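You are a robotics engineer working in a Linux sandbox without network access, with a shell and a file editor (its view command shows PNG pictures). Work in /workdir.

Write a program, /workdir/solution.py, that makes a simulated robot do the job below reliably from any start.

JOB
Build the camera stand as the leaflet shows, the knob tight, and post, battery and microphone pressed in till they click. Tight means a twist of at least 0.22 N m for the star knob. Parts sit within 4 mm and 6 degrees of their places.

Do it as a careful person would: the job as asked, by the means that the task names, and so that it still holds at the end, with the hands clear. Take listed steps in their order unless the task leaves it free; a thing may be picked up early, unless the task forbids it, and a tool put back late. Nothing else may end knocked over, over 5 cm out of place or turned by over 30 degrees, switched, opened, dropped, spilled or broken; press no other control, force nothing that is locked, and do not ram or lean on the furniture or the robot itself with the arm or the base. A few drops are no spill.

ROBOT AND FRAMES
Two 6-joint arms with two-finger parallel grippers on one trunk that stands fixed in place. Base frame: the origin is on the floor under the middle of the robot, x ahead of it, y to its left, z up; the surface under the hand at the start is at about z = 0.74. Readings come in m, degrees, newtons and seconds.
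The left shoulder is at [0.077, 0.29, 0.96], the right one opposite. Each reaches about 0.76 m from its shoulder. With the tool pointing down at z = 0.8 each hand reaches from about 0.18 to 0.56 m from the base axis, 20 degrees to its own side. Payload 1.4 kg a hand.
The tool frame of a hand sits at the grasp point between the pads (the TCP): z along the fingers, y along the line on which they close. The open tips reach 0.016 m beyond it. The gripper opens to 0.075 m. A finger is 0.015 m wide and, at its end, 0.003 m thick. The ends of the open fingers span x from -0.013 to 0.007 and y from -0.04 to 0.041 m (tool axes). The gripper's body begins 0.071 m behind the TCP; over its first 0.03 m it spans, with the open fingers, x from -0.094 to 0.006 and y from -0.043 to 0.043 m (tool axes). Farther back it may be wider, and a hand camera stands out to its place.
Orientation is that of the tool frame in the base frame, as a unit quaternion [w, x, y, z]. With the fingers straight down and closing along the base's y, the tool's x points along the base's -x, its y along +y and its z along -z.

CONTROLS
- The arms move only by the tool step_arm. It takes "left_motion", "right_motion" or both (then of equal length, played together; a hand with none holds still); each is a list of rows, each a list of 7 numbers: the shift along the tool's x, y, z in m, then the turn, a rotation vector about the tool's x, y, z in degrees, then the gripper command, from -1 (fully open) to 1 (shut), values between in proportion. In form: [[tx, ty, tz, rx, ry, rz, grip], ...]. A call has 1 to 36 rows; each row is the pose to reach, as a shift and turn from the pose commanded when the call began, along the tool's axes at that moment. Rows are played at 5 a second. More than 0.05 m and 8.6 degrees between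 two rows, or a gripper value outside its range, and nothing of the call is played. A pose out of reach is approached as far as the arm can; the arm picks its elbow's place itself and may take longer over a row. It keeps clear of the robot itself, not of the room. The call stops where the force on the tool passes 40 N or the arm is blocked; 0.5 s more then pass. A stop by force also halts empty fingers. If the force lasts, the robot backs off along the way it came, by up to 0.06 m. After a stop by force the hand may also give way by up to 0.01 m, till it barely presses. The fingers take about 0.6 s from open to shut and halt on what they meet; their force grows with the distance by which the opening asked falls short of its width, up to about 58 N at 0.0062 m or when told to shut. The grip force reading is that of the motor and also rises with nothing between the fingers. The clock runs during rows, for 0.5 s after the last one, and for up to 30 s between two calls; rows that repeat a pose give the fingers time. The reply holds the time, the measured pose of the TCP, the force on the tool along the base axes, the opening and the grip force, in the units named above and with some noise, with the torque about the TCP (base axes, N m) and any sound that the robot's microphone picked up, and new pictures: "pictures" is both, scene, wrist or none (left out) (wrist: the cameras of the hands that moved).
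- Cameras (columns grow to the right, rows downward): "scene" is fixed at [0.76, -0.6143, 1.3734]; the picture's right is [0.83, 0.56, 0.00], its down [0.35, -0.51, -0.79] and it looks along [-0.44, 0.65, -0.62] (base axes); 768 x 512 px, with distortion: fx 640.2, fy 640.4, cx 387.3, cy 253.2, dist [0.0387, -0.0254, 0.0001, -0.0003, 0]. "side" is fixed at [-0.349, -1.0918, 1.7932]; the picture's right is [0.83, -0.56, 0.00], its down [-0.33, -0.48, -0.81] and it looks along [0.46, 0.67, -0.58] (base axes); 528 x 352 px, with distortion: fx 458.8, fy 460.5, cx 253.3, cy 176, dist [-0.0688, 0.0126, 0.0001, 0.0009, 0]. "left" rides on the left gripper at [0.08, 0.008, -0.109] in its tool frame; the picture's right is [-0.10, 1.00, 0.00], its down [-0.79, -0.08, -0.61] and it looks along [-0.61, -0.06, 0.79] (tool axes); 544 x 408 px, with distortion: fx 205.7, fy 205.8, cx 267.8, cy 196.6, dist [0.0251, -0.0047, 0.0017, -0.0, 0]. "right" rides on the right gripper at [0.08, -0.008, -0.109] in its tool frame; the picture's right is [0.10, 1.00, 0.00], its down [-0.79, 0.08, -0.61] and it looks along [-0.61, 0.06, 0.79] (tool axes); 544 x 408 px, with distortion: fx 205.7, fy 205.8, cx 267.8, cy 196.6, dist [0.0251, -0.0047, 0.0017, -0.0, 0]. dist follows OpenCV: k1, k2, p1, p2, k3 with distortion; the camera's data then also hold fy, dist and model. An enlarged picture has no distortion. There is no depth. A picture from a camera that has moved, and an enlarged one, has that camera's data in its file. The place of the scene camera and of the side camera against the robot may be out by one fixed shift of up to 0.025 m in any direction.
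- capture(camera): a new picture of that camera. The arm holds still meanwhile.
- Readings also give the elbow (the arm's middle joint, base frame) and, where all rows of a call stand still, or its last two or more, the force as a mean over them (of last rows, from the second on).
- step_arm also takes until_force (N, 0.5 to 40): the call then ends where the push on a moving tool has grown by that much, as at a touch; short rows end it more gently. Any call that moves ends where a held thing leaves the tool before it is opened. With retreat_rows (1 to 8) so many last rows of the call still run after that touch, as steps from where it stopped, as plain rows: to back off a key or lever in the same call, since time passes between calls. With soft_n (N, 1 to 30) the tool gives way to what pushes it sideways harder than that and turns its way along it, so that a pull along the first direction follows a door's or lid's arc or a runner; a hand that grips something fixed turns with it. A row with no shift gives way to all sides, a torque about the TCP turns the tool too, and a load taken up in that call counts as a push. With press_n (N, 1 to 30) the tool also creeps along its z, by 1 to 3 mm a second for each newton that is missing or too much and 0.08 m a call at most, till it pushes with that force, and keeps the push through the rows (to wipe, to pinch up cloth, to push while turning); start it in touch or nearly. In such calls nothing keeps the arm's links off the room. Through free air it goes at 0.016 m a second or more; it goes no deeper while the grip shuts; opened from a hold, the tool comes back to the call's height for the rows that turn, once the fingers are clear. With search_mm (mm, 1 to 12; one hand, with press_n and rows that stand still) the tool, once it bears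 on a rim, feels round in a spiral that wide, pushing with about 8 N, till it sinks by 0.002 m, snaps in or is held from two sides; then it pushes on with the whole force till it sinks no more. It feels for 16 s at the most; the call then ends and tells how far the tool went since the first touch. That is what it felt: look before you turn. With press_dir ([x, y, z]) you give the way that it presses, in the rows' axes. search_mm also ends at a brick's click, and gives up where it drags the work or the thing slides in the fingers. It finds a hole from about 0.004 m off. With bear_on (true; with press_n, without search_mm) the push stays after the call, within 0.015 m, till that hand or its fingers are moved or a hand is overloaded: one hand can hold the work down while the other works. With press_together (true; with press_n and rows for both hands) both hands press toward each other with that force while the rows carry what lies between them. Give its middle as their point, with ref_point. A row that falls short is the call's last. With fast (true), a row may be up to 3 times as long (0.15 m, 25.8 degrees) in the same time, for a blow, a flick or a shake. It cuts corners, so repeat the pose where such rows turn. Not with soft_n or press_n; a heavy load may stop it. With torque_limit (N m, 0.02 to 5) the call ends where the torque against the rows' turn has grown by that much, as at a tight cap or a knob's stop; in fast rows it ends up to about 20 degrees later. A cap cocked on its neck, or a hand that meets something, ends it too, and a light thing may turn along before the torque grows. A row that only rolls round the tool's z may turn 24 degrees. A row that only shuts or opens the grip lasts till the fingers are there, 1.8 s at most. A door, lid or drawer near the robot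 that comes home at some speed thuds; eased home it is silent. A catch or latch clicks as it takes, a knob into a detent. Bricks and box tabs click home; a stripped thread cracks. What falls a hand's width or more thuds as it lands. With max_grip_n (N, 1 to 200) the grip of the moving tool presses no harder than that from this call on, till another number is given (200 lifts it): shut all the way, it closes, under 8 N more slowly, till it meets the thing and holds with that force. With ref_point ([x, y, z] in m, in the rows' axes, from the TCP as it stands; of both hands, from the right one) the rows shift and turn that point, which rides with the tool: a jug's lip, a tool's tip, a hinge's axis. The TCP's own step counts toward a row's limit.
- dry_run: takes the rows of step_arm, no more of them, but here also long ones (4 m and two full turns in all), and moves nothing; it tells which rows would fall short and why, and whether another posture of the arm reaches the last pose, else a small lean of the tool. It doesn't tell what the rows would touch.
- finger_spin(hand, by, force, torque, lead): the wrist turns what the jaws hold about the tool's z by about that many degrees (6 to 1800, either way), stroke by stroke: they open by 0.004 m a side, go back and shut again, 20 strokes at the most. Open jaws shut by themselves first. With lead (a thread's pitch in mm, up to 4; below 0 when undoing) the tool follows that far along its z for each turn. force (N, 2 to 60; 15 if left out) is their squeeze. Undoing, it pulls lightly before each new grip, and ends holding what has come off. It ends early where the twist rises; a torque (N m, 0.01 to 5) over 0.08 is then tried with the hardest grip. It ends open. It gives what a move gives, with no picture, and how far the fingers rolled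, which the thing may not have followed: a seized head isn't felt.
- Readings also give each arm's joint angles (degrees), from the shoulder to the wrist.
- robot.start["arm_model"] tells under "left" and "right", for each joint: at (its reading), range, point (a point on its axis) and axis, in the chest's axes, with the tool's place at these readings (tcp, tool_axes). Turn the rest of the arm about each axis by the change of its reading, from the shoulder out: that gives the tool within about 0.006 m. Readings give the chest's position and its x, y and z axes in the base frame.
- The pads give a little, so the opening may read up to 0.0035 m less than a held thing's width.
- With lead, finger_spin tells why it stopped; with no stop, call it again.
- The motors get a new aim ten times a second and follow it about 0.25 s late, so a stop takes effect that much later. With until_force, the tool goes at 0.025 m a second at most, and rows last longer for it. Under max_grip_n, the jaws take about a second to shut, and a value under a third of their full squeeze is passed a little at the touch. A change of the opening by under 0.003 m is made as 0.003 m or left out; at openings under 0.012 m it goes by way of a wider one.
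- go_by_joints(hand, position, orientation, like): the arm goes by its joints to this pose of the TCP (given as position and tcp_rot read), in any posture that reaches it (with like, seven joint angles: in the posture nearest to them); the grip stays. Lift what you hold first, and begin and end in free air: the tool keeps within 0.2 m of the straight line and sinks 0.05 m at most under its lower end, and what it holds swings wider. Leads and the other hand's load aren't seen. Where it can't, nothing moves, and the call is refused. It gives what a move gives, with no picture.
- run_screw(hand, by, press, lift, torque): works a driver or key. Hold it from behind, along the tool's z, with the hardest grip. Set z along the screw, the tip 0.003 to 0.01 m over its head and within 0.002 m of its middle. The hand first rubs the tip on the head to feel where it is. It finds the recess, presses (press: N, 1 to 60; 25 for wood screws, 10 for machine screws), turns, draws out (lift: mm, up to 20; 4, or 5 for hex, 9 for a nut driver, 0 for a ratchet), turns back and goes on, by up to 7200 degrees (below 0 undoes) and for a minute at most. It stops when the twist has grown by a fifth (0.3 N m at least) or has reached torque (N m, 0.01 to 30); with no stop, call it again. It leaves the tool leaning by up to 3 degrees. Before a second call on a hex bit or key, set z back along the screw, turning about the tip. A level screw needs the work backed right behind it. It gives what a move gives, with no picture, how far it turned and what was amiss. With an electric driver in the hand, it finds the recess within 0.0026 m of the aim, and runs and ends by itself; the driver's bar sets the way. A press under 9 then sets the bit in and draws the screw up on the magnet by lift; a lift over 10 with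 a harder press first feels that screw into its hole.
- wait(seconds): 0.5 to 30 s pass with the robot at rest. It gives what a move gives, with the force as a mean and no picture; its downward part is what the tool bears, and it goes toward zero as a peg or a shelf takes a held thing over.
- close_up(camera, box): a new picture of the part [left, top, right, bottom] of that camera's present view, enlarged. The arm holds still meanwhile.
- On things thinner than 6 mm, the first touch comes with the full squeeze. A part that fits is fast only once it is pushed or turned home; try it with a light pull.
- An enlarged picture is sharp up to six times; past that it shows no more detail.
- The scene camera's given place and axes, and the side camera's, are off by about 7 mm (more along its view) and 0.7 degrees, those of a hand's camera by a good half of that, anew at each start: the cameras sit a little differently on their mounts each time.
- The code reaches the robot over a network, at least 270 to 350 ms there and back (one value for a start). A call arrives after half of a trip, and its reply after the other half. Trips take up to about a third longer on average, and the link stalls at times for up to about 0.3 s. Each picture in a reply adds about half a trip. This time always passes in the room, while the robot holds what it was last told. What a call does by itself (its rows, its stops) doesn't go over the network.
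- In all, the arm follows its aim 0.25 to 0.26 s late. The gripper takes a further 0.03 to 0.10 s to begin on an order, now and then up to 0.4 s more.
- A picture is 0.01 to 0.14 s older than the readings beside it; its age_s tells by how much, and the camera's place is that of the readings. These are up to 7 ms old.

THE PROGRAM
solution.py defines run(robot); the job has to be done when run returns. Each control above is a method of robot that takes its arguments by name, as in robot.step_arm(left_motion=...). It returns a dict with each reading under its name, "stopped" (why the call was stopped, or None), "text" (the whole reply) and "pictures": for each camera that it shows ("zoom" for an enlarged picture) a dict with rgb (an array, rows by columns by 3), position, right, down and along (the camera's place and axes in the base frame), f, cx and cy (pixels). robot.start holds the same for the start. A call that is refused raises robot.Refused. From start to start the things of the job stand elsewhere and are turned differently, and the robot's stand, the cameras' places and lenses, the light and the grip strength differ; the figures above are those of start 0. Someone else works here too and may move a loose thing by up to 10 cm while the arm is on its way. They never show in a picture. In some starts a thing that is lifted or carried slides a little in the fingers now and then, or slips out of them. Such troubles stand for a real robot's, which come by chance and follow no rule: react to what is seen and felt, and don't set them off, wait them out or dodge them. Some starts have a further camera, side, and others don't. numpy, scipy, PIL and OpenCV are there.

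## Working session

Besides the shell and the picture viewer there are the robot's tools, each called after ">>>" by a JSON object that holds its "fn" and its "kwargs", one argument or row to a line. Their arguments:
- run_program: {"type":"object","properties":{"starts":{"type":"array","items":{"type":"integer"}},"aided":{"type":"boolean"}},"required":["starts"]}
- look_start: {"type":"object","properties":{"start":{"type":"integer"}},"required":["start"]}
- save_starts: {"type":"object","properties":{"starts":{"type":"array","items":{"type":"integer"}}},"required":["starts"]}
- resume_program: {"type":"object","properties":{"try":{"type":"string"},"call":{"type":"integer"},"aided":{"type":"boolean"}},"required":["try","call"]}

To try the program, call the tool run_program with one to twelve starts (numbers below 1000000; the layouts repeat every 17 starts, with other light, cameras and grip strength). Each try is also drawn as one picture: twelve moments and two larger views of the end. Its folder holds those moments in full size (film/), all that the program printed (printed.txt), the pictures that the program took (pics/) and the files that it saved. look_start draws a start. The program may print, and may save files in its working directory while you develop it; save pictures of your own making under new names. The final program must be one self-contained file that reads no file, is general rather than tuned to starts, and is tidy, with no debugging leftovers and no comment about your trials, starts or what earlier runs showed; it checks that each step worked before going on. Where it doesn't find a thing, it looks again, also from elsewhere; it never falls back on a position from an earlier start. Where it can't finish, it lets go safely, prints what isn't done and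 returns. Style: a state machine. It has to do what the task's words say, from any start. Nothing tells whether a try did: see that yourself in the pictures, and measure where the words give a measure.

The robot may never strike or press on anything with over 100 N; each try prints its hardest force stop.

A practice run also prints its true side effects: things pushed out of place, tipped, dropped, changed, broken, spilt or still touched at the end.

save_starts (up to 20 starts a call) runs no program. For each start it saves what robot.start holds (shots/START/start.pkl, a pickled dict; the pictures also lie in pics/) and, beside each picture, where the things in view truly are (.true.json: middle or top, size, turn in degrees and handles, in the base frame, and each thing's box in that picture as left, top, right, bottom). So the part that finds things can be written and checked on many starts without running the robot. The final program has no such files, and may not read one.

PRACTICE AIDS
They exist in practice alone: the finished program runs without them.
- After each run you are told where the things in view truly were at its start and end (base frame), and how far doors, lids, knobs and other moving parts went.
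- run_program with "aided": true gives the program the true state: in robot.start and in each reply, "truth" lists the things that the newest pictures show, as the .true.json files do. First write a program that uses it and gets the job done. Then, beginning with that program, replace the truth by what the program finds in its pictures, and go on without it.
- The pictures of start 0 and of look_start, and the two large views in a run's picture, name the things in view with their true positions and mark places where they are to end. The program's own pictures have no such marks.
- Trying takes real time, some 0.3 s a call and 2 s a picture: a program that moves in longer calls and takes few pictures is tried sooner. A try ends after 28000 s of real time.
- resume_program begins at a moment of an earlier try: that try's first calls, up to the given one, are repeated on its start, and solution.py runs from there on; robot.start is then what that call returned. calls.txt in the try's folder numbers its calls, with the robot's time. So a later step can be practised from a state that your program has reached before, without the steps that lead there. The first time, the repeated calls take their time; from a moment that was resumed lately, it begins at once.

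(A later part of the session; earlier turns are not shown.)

```bash
cd /workdir; ls runs | tail -40
```

```text
032_start115
033_start117
034_start115
035_start117
036_start119
036_start120
036_start121
036_start122
036_start123
036_start124
036_start125
036_start126
036_start127
036_start128
036_start129
036_start130
037_start131
037_start132
037_start133
037_start134
037_start135
037_start136
037_start137
037_start138
037_start139
037_start140
037_start141
037_start142
038_start143
038_start144
038_start145
038_start146
038_start147
038_start148
038_start149
038_start150
038_start151
038_start152
038_start153
038_start154
```

```bash
cd /workdir/dev; cat src/g_plan.py
```

```text
# ---------------------------------------------------------------- planning

PERCHES = {side: [joints_for(side, downward((x, -y * s, z), heading * DEG * s, tilt * DEG))
                  for x, y, z, heading, tilt in ((0.29, 0.25, 1.03, 15, 30), (0.27, 0.22, 1.15, 15, 42),
                                                 (0.27, 0.32, 1.04, 12, 28), (0.28, 0.33, 1.18, 0, 48))]
           for side, s in SIDE.items()}
SPARE_OPENING, BACK_OFF, LIFT, HOVER = 15 * MM, 40 * MM, 14 * MM, 9 * MM
REGRASP_COST, FRAGILE, LAST_RESORT, TIGHT, INLAND = 3.0, 1.5, 20.0, 0.36, 0.08
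KNOB_GRIP, KNOB_OPENING = np.array([0, 0, 20 * MM]), 52 * MM
DETOURS = ((0.09, 0.02, 0), (0, 0, 0.08), (0.14, 0.07, 0), (0.22, 0.14, 0), (0.03, 0.08, 0), (0.28, 0.2, 0))
NUDGE_OPENING, RUN_UP = 3 * MM, 7 * MM
GRIP_DEPTHS = ((3 * MM, 0.0), (8 * MM, 0.15), (11.5 * MM, 0.45), (14.5 * MM, 1.0))


def other(side):
    return "left" if side == "right" else "right"


def finger_points(opening):
    """Balls that fill both fingers, in the tool's frame."""
    one = FINGER_BALLS + [0, opening / 2, 0, 0]
    return np.vstack([one, one * [1, -1, 1, 1]])


def placed_balls(T, balls):
    return np.c_[apply(T, balls[:, :3]), balls[:, 3]]


def link_balls(joints):
    """Balls along the forearm and the wrist."""
    forearm = joints[2] + np.linspace(0, 1, 8)[:, None] * (joints[3] - joints[2])
    link = unit(joints[4] - joints[3])
    outward = unit(np.cross(link, np.cross(joints[2] - joints[1], joints[3] - joints[2])))
    return np.c_[np.vstack([forearm, (joints[3] + joints[4]) / 2, joints[4] + 0.05 * outward]), np.full(10, 0.036)]


def upper_arm_balls(joints):
    return np.c_[joints[1] + np.linspace(0, 1, 6)[:, None] * (joints[2] - joints[1]), np.full(6, 0.045)]


def arm_balls(belief, side, q):
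    """Balls that roughly fill an arm with open fingers."""
    T, joints, _ = chain(side, q + belief.joint_error(side, q))
    T, joints = belief.mounting(side) @ T, apply(belief.mounting(side), joints)
    hand = placed_balls(T, np.vstack([HAND_BALLS, finger_points(FULL_OPENING)[::9]]))
    return np.vstack([hand, link_balls(joints), upper_arm_balls(joints)])


def gap_between(a, b):
    return (np.linalg.norm(a[:, None, :3] - b[:, :3], axis=2) - a[:, 3:] - b[:, 3]).min()


def beyond(fence, points):
    """How far each point lies outside a convex outline on the table."""
    return (points[:, :2] @ fence[:, :2].T + fence[:, 2]).max(1)


def shortened(path, toward):
    """A path's postures after the first, with the corners cut as far as the straight ways have room."""
    path = [a + (b - a) * share for a, b in zip(path, path[1:]) for share in (0, 1 / 3, 2 / 3)] + path[-1:]
    short, at = [], 0
    while at < len(path) - 1:
        at = next(j for j in range(len(path) - 1, at, -1) if j == at + 1 or toward(path[at], path[j]) is path[j])
        short.append(path[at])
    return short


def route_length(side, a, b):
    A, B = tool_pose(side, a), tool_pose(side, b)
    return norm(A[:3, 3] - B[:3, 3]) + 0.12 * norm(b - a)


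class Ground:
    """The part of the table that is known to be free of other things: where the kit lay, and what was seen bare."""

    def __init__(self):
        self.corners, self.bare = np.zeros((0, 2)), np.zeros(Overhead.GRID.shape[:2], np.uint8)
        self.left_limit = 0.42
        self.note_parts([])

    def cells(self, points):
        cells = np.round((points[:, :2] - Overhead.GRID[0, 0, :2]) / Overhead.CELL).astype(np.int32)
        return np.clip(cells, 0, np.array(self.bare.shape[::-1], np.int32) - 1)

    def note_parts(self, footprints, laid_out=True):
        """Parts that are laid out lie well away from the wall on the left; one that has strayed may lie at it."""
        for points in footprints:
            outline = cv2.convexHull(self.cells(points))
            cv2.fillConvexPoly(self.bare, outline, 1)
            cv2.polylines(self.bare, [outline], True, 1, 9)
        self.corners = np.vstack([self.corners] + [points[:, :2] for points in footprints])
        self.near_edge, far = self.corners[:, 0].min(initial=0.4), self.corners[:, 0].max(initial=0.45)
        before_robot = [(x, y) for x in (0.0, min(0.5, far - 0.14)) for y in (-0.38, 0.38)]
        self.fence = ConvexHull(np.vstack([self.corners, before_robot])).equations
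        self.left_limit = max([self.left_limit] + [points[:, 1].max() + 0.08 * laid_out for points in footprints])

    def free(self):
        """The cells that are bare, but for specks, and well away from all that is not."""
        return cv2.erode(cv2.dilate(self.bare, np.ones((7, 7))), np.ones((13, 13)))

    def carries(self, points, free):
        u, v = self.cells(points).T
        return points[:, 0].min() > self.near_edge and beyond(self.fence, points).max() < 0 and free[v, u].all()


class Room:
    """What one arm, with whatever it holds, has to keep clear of.

    Beyond the ground that the kit was laid out on, the arm stays above a slope, for other things stand there.
    """

    def __init__(self, belief, ground, side, seated=(), mate=None):
        self.side, self.mounting = side, belief.mounting(side)
        self.error = belief.joint_error(side, belief.joints[side])
        self.poses = {name: belief.where(name) for name in PARTS if name in belief and belief.root(name) != side}
        for name in seated:
            self.poses[name] = self.seat(name)
        self.things = {name: (PARTS[name].shape, inv(T), apply(T, PARTS[name].shape.middle))
                       for name, T in self.poses.items()}
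        self.mate = arm_balls(belief, other(side), belief.joints[other(side)] if mate is None else mate)
        self.fence, self.wall, self.edge = ground.fence, ground.left_limit, ground.near_edge

    def seat(self, name):
        return self.poses[PARTS[name].host] @ PARTS[name].seat

    def joints(self, T):
        return joints_for(self.side, inv(self.mounting) @ T) - self.error

    def tool(self, q):
        return self.mounting @ tool_pose(self.side, q + self.error)

    def strain(self, T):
        """How awkward these tool poses are; infinite out of reach."""
        q = self.joints(T)
        room, tilt = joint_room(q), np.arccos(np.clip(-T[..., 2, 2], -1, 1))
        cost = (0.35 * (tilt / (30 * DEG)) ** 2 + (np.maximum(14 * DEG - room, 0) / (12 * DEG)) ** 2
                + 0.15 * (q[..., 5] / (90 * DEG)) ** 2 + (np.maximum(q[..., 0] - 50 * DEG, 0) / (11 * DEG)) ** 2)
        return np.where(room > 2 * DEG, cost, np.inf)

    def gap_to_things(self, balls, skip=()):
        gap = 0.05
        for name, (shape, back, middle) in self.things.items():
            near = np.linalg.norm(balls[:, :3] - middle, axis=1) - balls[:, 3] < shape.radius + gap
            if name not in skip and near.any():
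                gap = min(gap, (shape.distance(apply(back, balls[near, :3])) - balls[near, 3]).min())
        return gap

    def distances(self, points, but):
        """How far each point is from the nearest thing."""
        return np.min([shape.distance(apply(back, points))
                       for name, (shape, back, _) in self.things.items() if name != but], 0)

    def gaps(self, q, opening, load=None, skip=()):
        """The free space round the arm and its load (points in the tool's frame): to things, and to the table."""
        T, joints, _ = chain(self.side, q + self.error)
        T, joints = self.mounting @ T, apply(self.mounting, joints)
        hand = np.vstack([finger_points(opening), HAND_BALLS + [0, 0, 0, 3 * MM]]
                         + ([] if load is None else [np.c_[load, np.zeros(len(load))]]))
        hand = placed_balls(T, hand)
        balls = np.vstack([hand, link_balls(joints)])
        _, y, z, radius = balls.T
        slope = (0.04 + 0.45 * (z - TABLE) - radius - beyond(self.fence, balls)).min()
        trunk = np.minimum(np.maximum(hand[:, 0] - 0.16, hand[:, 2] - 0.92),
                           np.hypot(hand[:, 0] - 0.05, hand[:, 1]) - 0.06) - hand[:, 3]
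        arms = gap_between(np.vstack([balls[radius > 8 * MM], balls[::7]]), self.mate)
        if load is not None:
            arms = min(arms, gap_between(hand[-len(load)::3], upper_arm_balls(joints)))
        self.why = dict(slope=slope - .02, wall=self.wall - (y + radius).max(), trunk=trunk.min(), mate=arms - .035, table=(z - radius).min() - TABLE, **{n: self.gap_to_things(balls, [m for m in self.things if m != n]) for n in self.things if n not in skip}) if TRACE.get('why') else None  #dev
        bounds = min(slope - 0.02, self.wall - (y + radius).max(), trunk.min(), arms - 0.035)
        return min(self.gap_to_things(balls, skip), bounds + 0.03 if bounds > 0 else bounds), (z - radius).min() - TABLE

    def close_quarters(self, name, tool, width, opening, rise, least=0.0):
        """The drawback of taking or leaving a part with this tool pose; infinite if something is in the way."""
        worst = 0.0
        for T, apart in ((tool, opening), (tool, width), (shift(z=rise) @ tool, width),
                         (tool @ shift(z=-BACK_OFF / 2), opening), (tool @ shift(z=-BACK_OFF), opening),
                         (shift(z=rise / 2) @ tool, width))[:5 + (rise > 2 * LIFT)]:
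            q = self.joints(T)
            self.why = dict(reach=-1)  #dev
            if joint_room(q) < 1.5 * DEG:
                return np.inf
            things, table = self.gaps(q, apart, None, [name])
            if things < least + MM or table < least:
                return np.inf
            worst = max(worst, 0.8 * (1 - things / (7 * MM)), 0.3 * (1 - table / (3 * MM)))
        return worst

    def way_out(self, T, opening):
        """The tool pose backed off along the fingers till the hand is in the clear, as far as it reaches."""
        best = T
        for back in np.arange(0.02, 0.141, 0.01):
            q = self.joints(T @ shift(z=-back))
            things, table = self.gaps(q, opening) if joint_room(q) > 1.5 * DEG else (0, 0)
            if things < MM:
                break
            best = T @ shift(z=-back)
            if back > BACK_OFF and things > 0.025 and table > 0.045:
                break
        return best

    def route(self, start, goal, opening, load=None, ease=1.0, effort=60, inland=False):
        """Postures that lead from one to another, or None; ease scales the room to spare.

        Trees of paths grow from both ends till they meet, and the path is then cut short.
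        Inland, the load stays low and well over the table, or no nearer to its edge than at the ends.
        """
        side = self.side
        ends = [(self.tool(q), *self.gaps(q, opening, load)) for q in (start, goal)]
        middle = load.mean(0) if inland else np.zeros(3)
        brink = min([self.edge + INLAND] + [apply(E, middle)[0] - 0.015 for E, _, _ in ends]) if inland else -np.inf

        def roomy(q):
            T, (things, table) = self.tool(q), self.gaps(q, opening, load)
            away = [norm(T[:3, 3] - E[:3, 3]) + 0.03 * angle_of(inv(E) @ T) for E, _, _ in ends]
            return (apply(T, middle)[0] > brink and (not inland or apply(T, middle)[2] < TABLE + 0.3)
                    and things >= min([0.025 * ease] + [gap - 1.5 * MM + 0.15 * ease * max(d - 0.03, 0)
                                                        for (_, gap, _), d in zip(ends, away)])
                    and table >= min([0.09 * ease] + [gap - 1.5 * MM + 0.35 * ease * d
                                                      for (_, _, gap), d in zip(ends, away)]))

        def toward(a, b):
            """The last posture with room on the straight way from a to b."""
            count, last = int(route_length(side, a, b) / 0.016) + 1, a
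            for k in range(1, count + 1):
                if not roomy(a + (b - a) * k / count):
                    return last
                last = a + (b - a) * k / count
            return b

        def nearest(tree, q):
            return min(tree, key=lambda path: norm((path[-1] - q) * [3, 3, 2.5, 1.2, 1, 0.6]))

        def extend(tree, path, target):
            q = toward(path[-1], target)
            if q is not path[-1]:
                tree.append(path + [q])
                return tree[-1]

        self.last_route = ends, 0  #dev
        if toward(start, goal) is goal:
            return [goal]
        trees, dice = [[[start]], [[goal]]], np.random.default_rng(effort)
        promise = [[min(gap, 0.04)] for _, gap, _ in ends]
        for k in range(effort):
            near, far = trees[k % 2], trees[1 - k % 2]
            at = 0 if k < 2 * len(DETOURS) else int(np.argmax(promise[k % 2]))
            promise[k % 2][at] -= MM
            grown = extend(near, near[at], self.detour(self.tool(near[at][-1]), k // 2, dice, middle, brink))
            met = grown and extend(far, nearest(far, grown[-1]), grown[-1])
            if met and met[-1] is grown[-1]:
                self.last_route = ends, k  #dev
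                return shortened(grown + met[-2::-1] if k % 2 == 0 else met + grown[-2::-1], toward)
            for tree, merits in zip(trees, promise):
                merits += [min(self.gaps(path[-1], opening, load)[0], 0.04) for path in tree[len(merits):]]
        return None

    def detour(self, T, k, dice, middle, brink):
        """The k-th posture to try as a waypoint from a tool pose: above and behind it first, then at random."""
        inward = unit((shoulder(self.side) - T[:3, 3]) * [1, 1, 0])
        for attempt in range(30):
            if k < len(DETOURS):
                up, near, back = np.array(DETOURS[k]) * 0.85 ** attempt
                S = shift(*(up * Z + near * inward)) @ T @ shift(z=-back)
            else:
                size = dice.choice([0.06, 0.15])
                S = shift(*dice.normal(size / 2 * Z, size)) @ T @ pose(rot(dice.normal(0, 3 * size, 3)))
            q = self.joints(shift(max(brink + 0.025 - apply(S, middle)[0], 0)) @ S)
            if joint_room(q) > 2 * DEG:
                return q
        return PERCHES[self.side][0]

    def viewpoints(self, target, opening, turned, normal):
        """Postures from which the hand's camera sees a point well, and a face with this normal; the best first."""
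        heading = np.arctan2(*(target - shoulder(self.side))[1::-1])
        sight, poses, costs = np.array([-0.3, 0, 0.954]), [], []
        for turn, tilt, distance in product(np.radians([-70, -35, 0, 35, 70]), np.radians([-12, 3, 18, 33, 48]),
                                            (0.24, 0.31, 0.39, 0.47)):
            T = downward(target, heading + turn, tilt)
            poses.append(T @ shift(*-(SIDE_MOUNTS[self.side][:3, 3] + distance * sight)))
            facing = -normal @ T[:3, :3] @ sight
            costs.append(7 * distance - 2.5 * facing + 1.2 * abs(turn - turned) if facing > 0.4 else np.inf)
        poses = np.array(poses)
        costs = np.array(costs) + self.strain(poses)
        for k in np.argsort(costs)[:np.isfinite(costs).sum()]:
            q = self.joints(poses[k])
            things, table = self.gaps(q, opening)
< truncated lines 289-468 >
...turn np.radians([0, -10, 10, -20, 20] + [-35, 35] * (len(part.turns) > 12))

    def improvise(self, name):
        """Adds grasps, drawn at random near the usual ones, that reach a hemmed-in part; True if there are any."""
        grasps, here, added = self.grasps[name], self.belief.where(name), 0
        dice, usual = np.random.default_rng(len(grasps.poses)), np.flatnonzero(grasps.suit(here))
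        rooms = [self.room(side, (), True) for side in SIDE]
        for k in dice.choice(usual, 12000 * bool(len(usual))):
            room, skew, width = rooms[dice.integers(2)], dice.choice(self.skews(name)), grasps.widths[k]
            x, z, pitch = dice.uniform([-9 * MM, -9 * MM, -4 * DEG], [9 * MM, 0, 4 * DEG])
            G = grasps.poses[k] @ pose(ry(pitch), (x, 0, z))
            tool, opening = askew(here @ G, skew), opening_for(width, here @ G, skew)
            if added < 25 and np.isfinite(room.strain(tool)):
                loss = 1 - grasps.purchase(G, width) / max(grasps.purchase(grasps.poses[k], width), 0.2)
                if (loss < 0.4 and np.isfinite(room.close_quarters(name, tool, width, opening, self.lift_for(name)))
                        and grasps.fits(G, width)):
                    grasps.add(G, width, grasps.costs[k] + 0.5 + 2 * max(loss, 0))
                    added += 1
        trace("improvised", name, added)  #dev
        return added > 0

    def nudge(self, name):
        """A push that brings a loose, hemmed-in part into the open; None if there is no such push."""
        here, rooms = self.belief.where(name), [self.room(side, (), True) for side in SIDE]
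        for push in self.pushes(name, rooms[0]) if self.belief.parent[name] is None else ():
            push = push + RUN_UP * unit(push)
            tries = [(drawback + room.strain(T) + room.strain(shift(*push) @ T), room, T)
                     for drawback, T in self.pushers(name, unit(push)) for room in rooms]
            for cost, room, T in sorted(tries, key=lambda t: t[0]):
                along = (shift(*share * push) @ T for share in (0, 1, 0.33, 0.67))
                if (np.isfinite(cost)
                        and all(np.isfinite(room.close_quarters(name, S, NUDGE_OPENING, NUDGE_OPENING, LIFT, MM))
                                for S in along)
                        and self.reaches(room, room.way_out(T, NUDGE_OPENING), NUDGE_OPENING)):
                    trace("nudge", name, room.side, "push", push * 1e3, "from", T[:3, 3] * 1e3, "cost %.1f" % cost, "lead", (T[:3, :3].T @ unit(push)))  #dev
                    return Nudge(room.side, here, T, push)
        trace("no nudge", name)  #dev
        return None

    def pushes(self, name, room):
        """The shifts that give a part more room round and above it, one for each direction; the best first."""
        part, here, free = PARTS[name], self.belief.where(name), self.ground.free()
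        skin, centre = apply(here, part.skin), apply(here, part.shape.centre)
        column = np.vstack([skin[::2] + height * Z for height in (0, 0, 0.05, 0.1)])
        axis = here[:3, np.argmin(np.abs(here[2, :3]) - 0.3 * Z)]
        least, found = min(room.distances(skin, name).min(), 0) - MM, []

        def merit(push):
            return np.minimum(room.distances(column + push, name), 0.02).mean() - 0.02 * norm(push)

        for angle in np.arange(24) * 15 * DEG:
            open_way = takewhile(lambda push: room.distances(skin + push, name).min() > least - 0.1 * norm(push),
                                 np.arange(0.01, 0.065, 0.01)[:, None] * (rz(angle) @ unit(axis * [1, 1, 0])))
            found.append(max((push for push in open_way if self.ground.carries((centre + push)[None], free)),
                             key=merit, default=np.zeros(3)))
        return sorted((push for push in found if merit(push) > merit(0 * push) + MM / 4), key=merit, reverse=True)

    def pushers(self, name, direction):
        """Tool poses with the fingertips just behind a part and in line with its middle, each with a drawback."""
        shape, here = PARTS[name].shape, self.belief.where(name)
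        floor = max(TABLE, apply(here, shape.corners)[:, 2].min())
        for turn, tilt in product(np.arange(8) * np.pi / 4, np.radians([0, 15, 30, 45])):
            T = downward((0, 0, 0), np.arctan2(direction[1], direction[0]) + turn, tilt)
            balls = placed_balls(T, finger_points(NUDGE_OPENING))
            heights = balls[:, 2] - (balls[:, 2] - balls[:, 3]).min()
            place = np.r_[apply(here, shape.centre)[:2] - balls[heights < 8 * MM, :2].mean(0),
                          floor + 3 * MM + (heights - balls[:, 2])[0]]
            for back in np.arange(2 * shape.radius + 0.03, 0, -2 * MM):
                gaps = shape.distance(apply(inv(here), balls[:, :3] + place - back * direction)) - balls[:, 3]
                if gaps.min() < RUN_UP:
                    yield (40 * heights[gaps.argmin()] + abs(np.sin(2 * turn))), shift(*place - back * direction) @ T
                    break

    def stations(self, name, plan, room):
        """The tool's poses on a carry: before the pick, after the lift, above the goal, and at the goal."""
        here = self.belief.where(name)
        pick = plan.pick(here)
        goal = (room.seat(name) @ plan.likeness if plan.spot is None else plan.spot) @ plan.grasp
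        above = shift(z=PARTS[name].clear + HOVER if plan.spot is None else LIFT) @ goal
        if self.belief.parent[name] in SIDE:
            return pick, pick, above, goal
        return room.way_out(pick, plan.opening(here)), shift(z=self.lift_for(name)) @ pick, above, goal

    def stroke(self):
        """The hand and the tool poses, in the knob's upright frame, of the longest clockwise stroke round the knob."""
        centre, best = self.belief.where("knob")[:3, 3], (0, None, None)
        for side, tilt in product(SIDE, np.radians([0, 12, 22, 32, 42])):
            room, run = self.room(side, (), True), []
            ahead = np.arctan2(*(centre - shoulder(side))[1::-1])
            for heading in ahead + np.radians(np.arange(110, -111, -10)):
                grasp = downward(KNOB_GRIP, heading, tilt) @ shift(2 * MM, 0, -5 * MM)
                q = room.joints(shift(*centre) @ grasp)
                fine = joint_room(q) > 7 * DEG and room.gaps(q, KNOB_OPENING, None, ["knob"])[0] > 6 * MM
                run = run + [grasp] if fine else []
                if min(len(run), 17) - 8 * tilt > best[0]:
                    best = (min(len(run), 17) - 8 * tilt, side, run)
        return best[1:]

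    @staticmethod
    def reaches(room, T, opening):
        """Whether there is a way for the empty hand from its perch to this pose."""
        return room.route(PERCHES[room.side][0], room.joints(T), opening, None, TIGHT, 120) is not None

    def passable(self, name, plan):
        """Whether there are ways to the part and with it to its goal."""
        room = self.room(plan.side, (), True)
        before, lifted, above, _ = self.stations(name, plan, room)
        if self.belief.parent[name] not in SIDE:
            if not self.reaches(room, before, plan.opening(self.belief.where(name))):
                trace("  no way there", why_ends(room, plan.opening(self.belief.where(name))))  #dev
                return False
            del room.things[name]
        load = apply(inv(plan.grasp), PARTS[name].skin)
        way = room.route(room.joints(lifted), room.joints(above), plan.width, load, TIGHT, 120)
        trace("  carry", way is not None, why_ends(room, plan.width, load))  #dev
        return way is not None


class Search:
    """The cheapest chain of carries. Costs start from reach alone; close quarters are checked on the best chain."""

    def __init__(self, planner, name, held, seated, early):
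        belief, part, grasps = planner.belief, PARTS[name], planner.grasps[name]
        self.planner, self.name, self.early, self.here = planner, name, early, belief.where(name)
        self.later = {side: planner.room(side, seated, True) for side in SIDE}
        self.now = {side: planner.room(side, (), True) for side in SIDE} if early else self.later
        self.holder = belief.parent[name] if belief.parent[name] in SIDE else None
        pickable = grasps.suit(self.here) & (self.holder is None)
        useful = np.flatnonzero(np.any([pickable] + [grasps.suit(shift(z=TABLE) @ rest) for rest in part.stops], 0))
        self.sides, self.useful = np.repeat(list(SIDE), len(useful)), np.tile(useful, 2)
        self.poses, self.widths, self.costs = (a[self.useful] for a in (grasps.poses, grasps.widths, grasps.costs))
        pickable = pickable[self.useful]
        if self.holder:
            self.poses = np.concatenate([self.poses, [belief.between(name, self.holder)[0]]])
            self.sides, self.widths, self.costs, pickable = map(
                np.append, (self.sides, self.widths, self.costs, pickable), (held.side, held.width, held.cost, False))
        self.skews = planner.skews(name)
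        self.goals = self.later["left"].seat(name) @ np.array(part.goals)
        self.picking = np.full((len(self.poses), len(self.skews)), np.inf)
        self.seating = np.full((len(self.poses), len(self.goals)), np.inf)
        for side, room in self.later.items():
            mine = (self.sides == side) & pickable
            tools = self.here @ self.poses[mine]
            costs = self.costs[mine] + 4 * np.maximum(np.abs(tools[:, 2, 1]) - 0.1, 0)
            for tool in (T for taken, hand, T in planner.failed if (taken, hand) == (name, side)):
                costs = costs + 3 * (np.abs(tools - tool) < [0.2, 0.2, 0.2, 0.02]).all((1, 2))
            for j, skew in enumerate(self.skews):
                self.picking[mine, j] = 0.6 * room.strain(askew(tools, skew)) + costs + 4 * abs(skew)
            mine = self.sides == side
            tools = self.goals @ self.poses[mine, None]
            self.seating[mine] = (0.8 * (room.strain(tools) + room.strain(shift(z=part.clear + HOVER) @ tools))
                                  + LAST_RESORT * (self.costs[mine, None] >= 3))
        self.spots, self.resting, self.checked = [], np.zeros((len(self.poses), 0), np.float32), set()
        if self.holder:
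            self.picking[-1, 0] = 0.0
            self.checked.add(("pick", len(self.poses) - 1, 0))

    def add_spots(self, rest):
        spots = self.planner.spots(self.name, rest, {self.now["left"], self.later["left"]})
        suits = self.planner.grasps[self.name].suit(shift(z=TABLE) @ rest)[self.useful]
        suits &= np.abs((rest @ self.poses)[:len(suits), 2, 1]) < 0.55
        if self.holder:
            suits = np.append(suits, (rest @ self.poses[-1])[2, 2] < -0.2)
        resting = np.full((len(self.poses), len(spots)), np.inf, np.float32)
        for side, room in self.later.items():
            mine = (self.sides == side) & suits
            sloping = 4 * np.maximum(np.abs((rest @ self.poses[mine])[:, 2, 1]) - 0.1, 0)
            for j, (T, drawback) in enumerate(spots):
                resting[mine, j] = 0.6 * room.strain(T @ self.poses[mine]) + drawback / 2 + sloping
        self.spots += [T for T, _ in spots]
        self.resting = np.hstack([self.resting, resting])

    def discourage(self, plan):
        """Makes the grasps like that of a plan dearer, or (for a part in the hand) its goal."""
        if not self.holder:
            alike = np.abs(self.poses - plan.grasp)[:, :3, :3].max((1, 2)) < 0.3
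            self.picking[alike & (self.sides == plan.side)] += 1.5
        elif plan.spot is None:
            self.seating[-1, np.argmin(self.seating[-1])] += 4
        else:
            self.resting[-1, [norm(T[:3, 3] - plan.spot[:3, 3]) < 0.06 for T in self.spots]] += 4

    def check(self, table, key, rooms, tool, rise, skew=0.0):
        """Adds the cost of close quarters to an entry, once; True if that changed little.

        A pose that would fail if the part sat a little turned in the fingers costs extra.
        """
        if key in self.checked:
            return True
        self.checked.add(key)
        side, width = self.sides[key[1]], self.widths[key[1]]
        opening, tool = opening_for(width, tool, skew), askew(tool, skew)
        least = -MM if self.holder and key[1] == len(self.poses) - 1 else 0.0
        added = max(room[side].close_quarters(self.name, tool, width, opening, rise, least) for room in rooms)
        if key[0] != "pick" and not least and np.isfinite(added):
            added += FRAGILE * any(np.isinf(rooms[-1][side].close_quarters(
                self.name, tool @ pose(ry(turn)), width, opening, rise, -MM)) for turn in (-3 * DEG, 3 * DEG))
        table[key[1:]] += added
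        return added < 0.05

    def best(self):
        """The cost of the cheapest chain and its first carry."""
        part, lift = PARTS[self.name], self.planner.lift_for(self.name)
        live = np.flatnonzero(np.isfinite(self.resting).any(1))
        for _ in range(1500):
            picking, direct = self.picking.min(1), self.seating.min(1)
            onward, stopping, from_spot = direct, [np.full(len(direct), np.inf)], []
            while len(live) and len(from_spot) < 3 and not (from_spot and (picking + onward).min() < LAST_RESORT):
                totals = self.resting[live] + (self.costs + onward)[live, None].astype(np.float32)
                from_spot.append((totals.min(0), live[totals.argmin(0)]))
                stopping.append(stopping[0].copy())
                stopping[-1][live] = (self.resting[live] + from_spot[-1][0]).min(1) + REGRASP_COST
                onward = np.minimum(direct, stopping[-1])
            costs = picking + (stopping[-1] if self.early else onward)
            k = first = int(np.argmin(costs))
            if not np.isfinite(costs[k]):
                return None
            s = int(np.argmin(self.picking[k]))
            sound = self.check(self.picking, ("pick", k, s), [self.now], self.here @ self.poses[k], lift, self.skews[s])
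            stops, level = [], len(from_spot)
            while stopping[level][k] < direct[k] or (self.early and not stops):
                level -= 1
                j = int(np.argmin(self.resting[k] + from_spot[level][0]))
                stops.append(self.spots[j])
                for k in (k, from_spot[level][1][j]):
                    sound &= self.check(self.resting, ("rest", k, j), [self.now, self.later][:1 + self.early],
                                        self.spots[j] @ self.poses[k], LIFT)
            g = int(np.argmin(self.seating[k]))
            sound &= self.check(self.seating, ("seat", k, g), [self.later],
                                self.goals[g] @ self.poses[k], part.clear + HOVER)
            if sound:
                return costs[first], Plan(str(self.sides[first]), self.poses[first], self.widths[first],
                                          self.costs[first], self.skews[s],
                                          *((None, stops[0]) if stops else (part.goals[g], None)))
        return None
```

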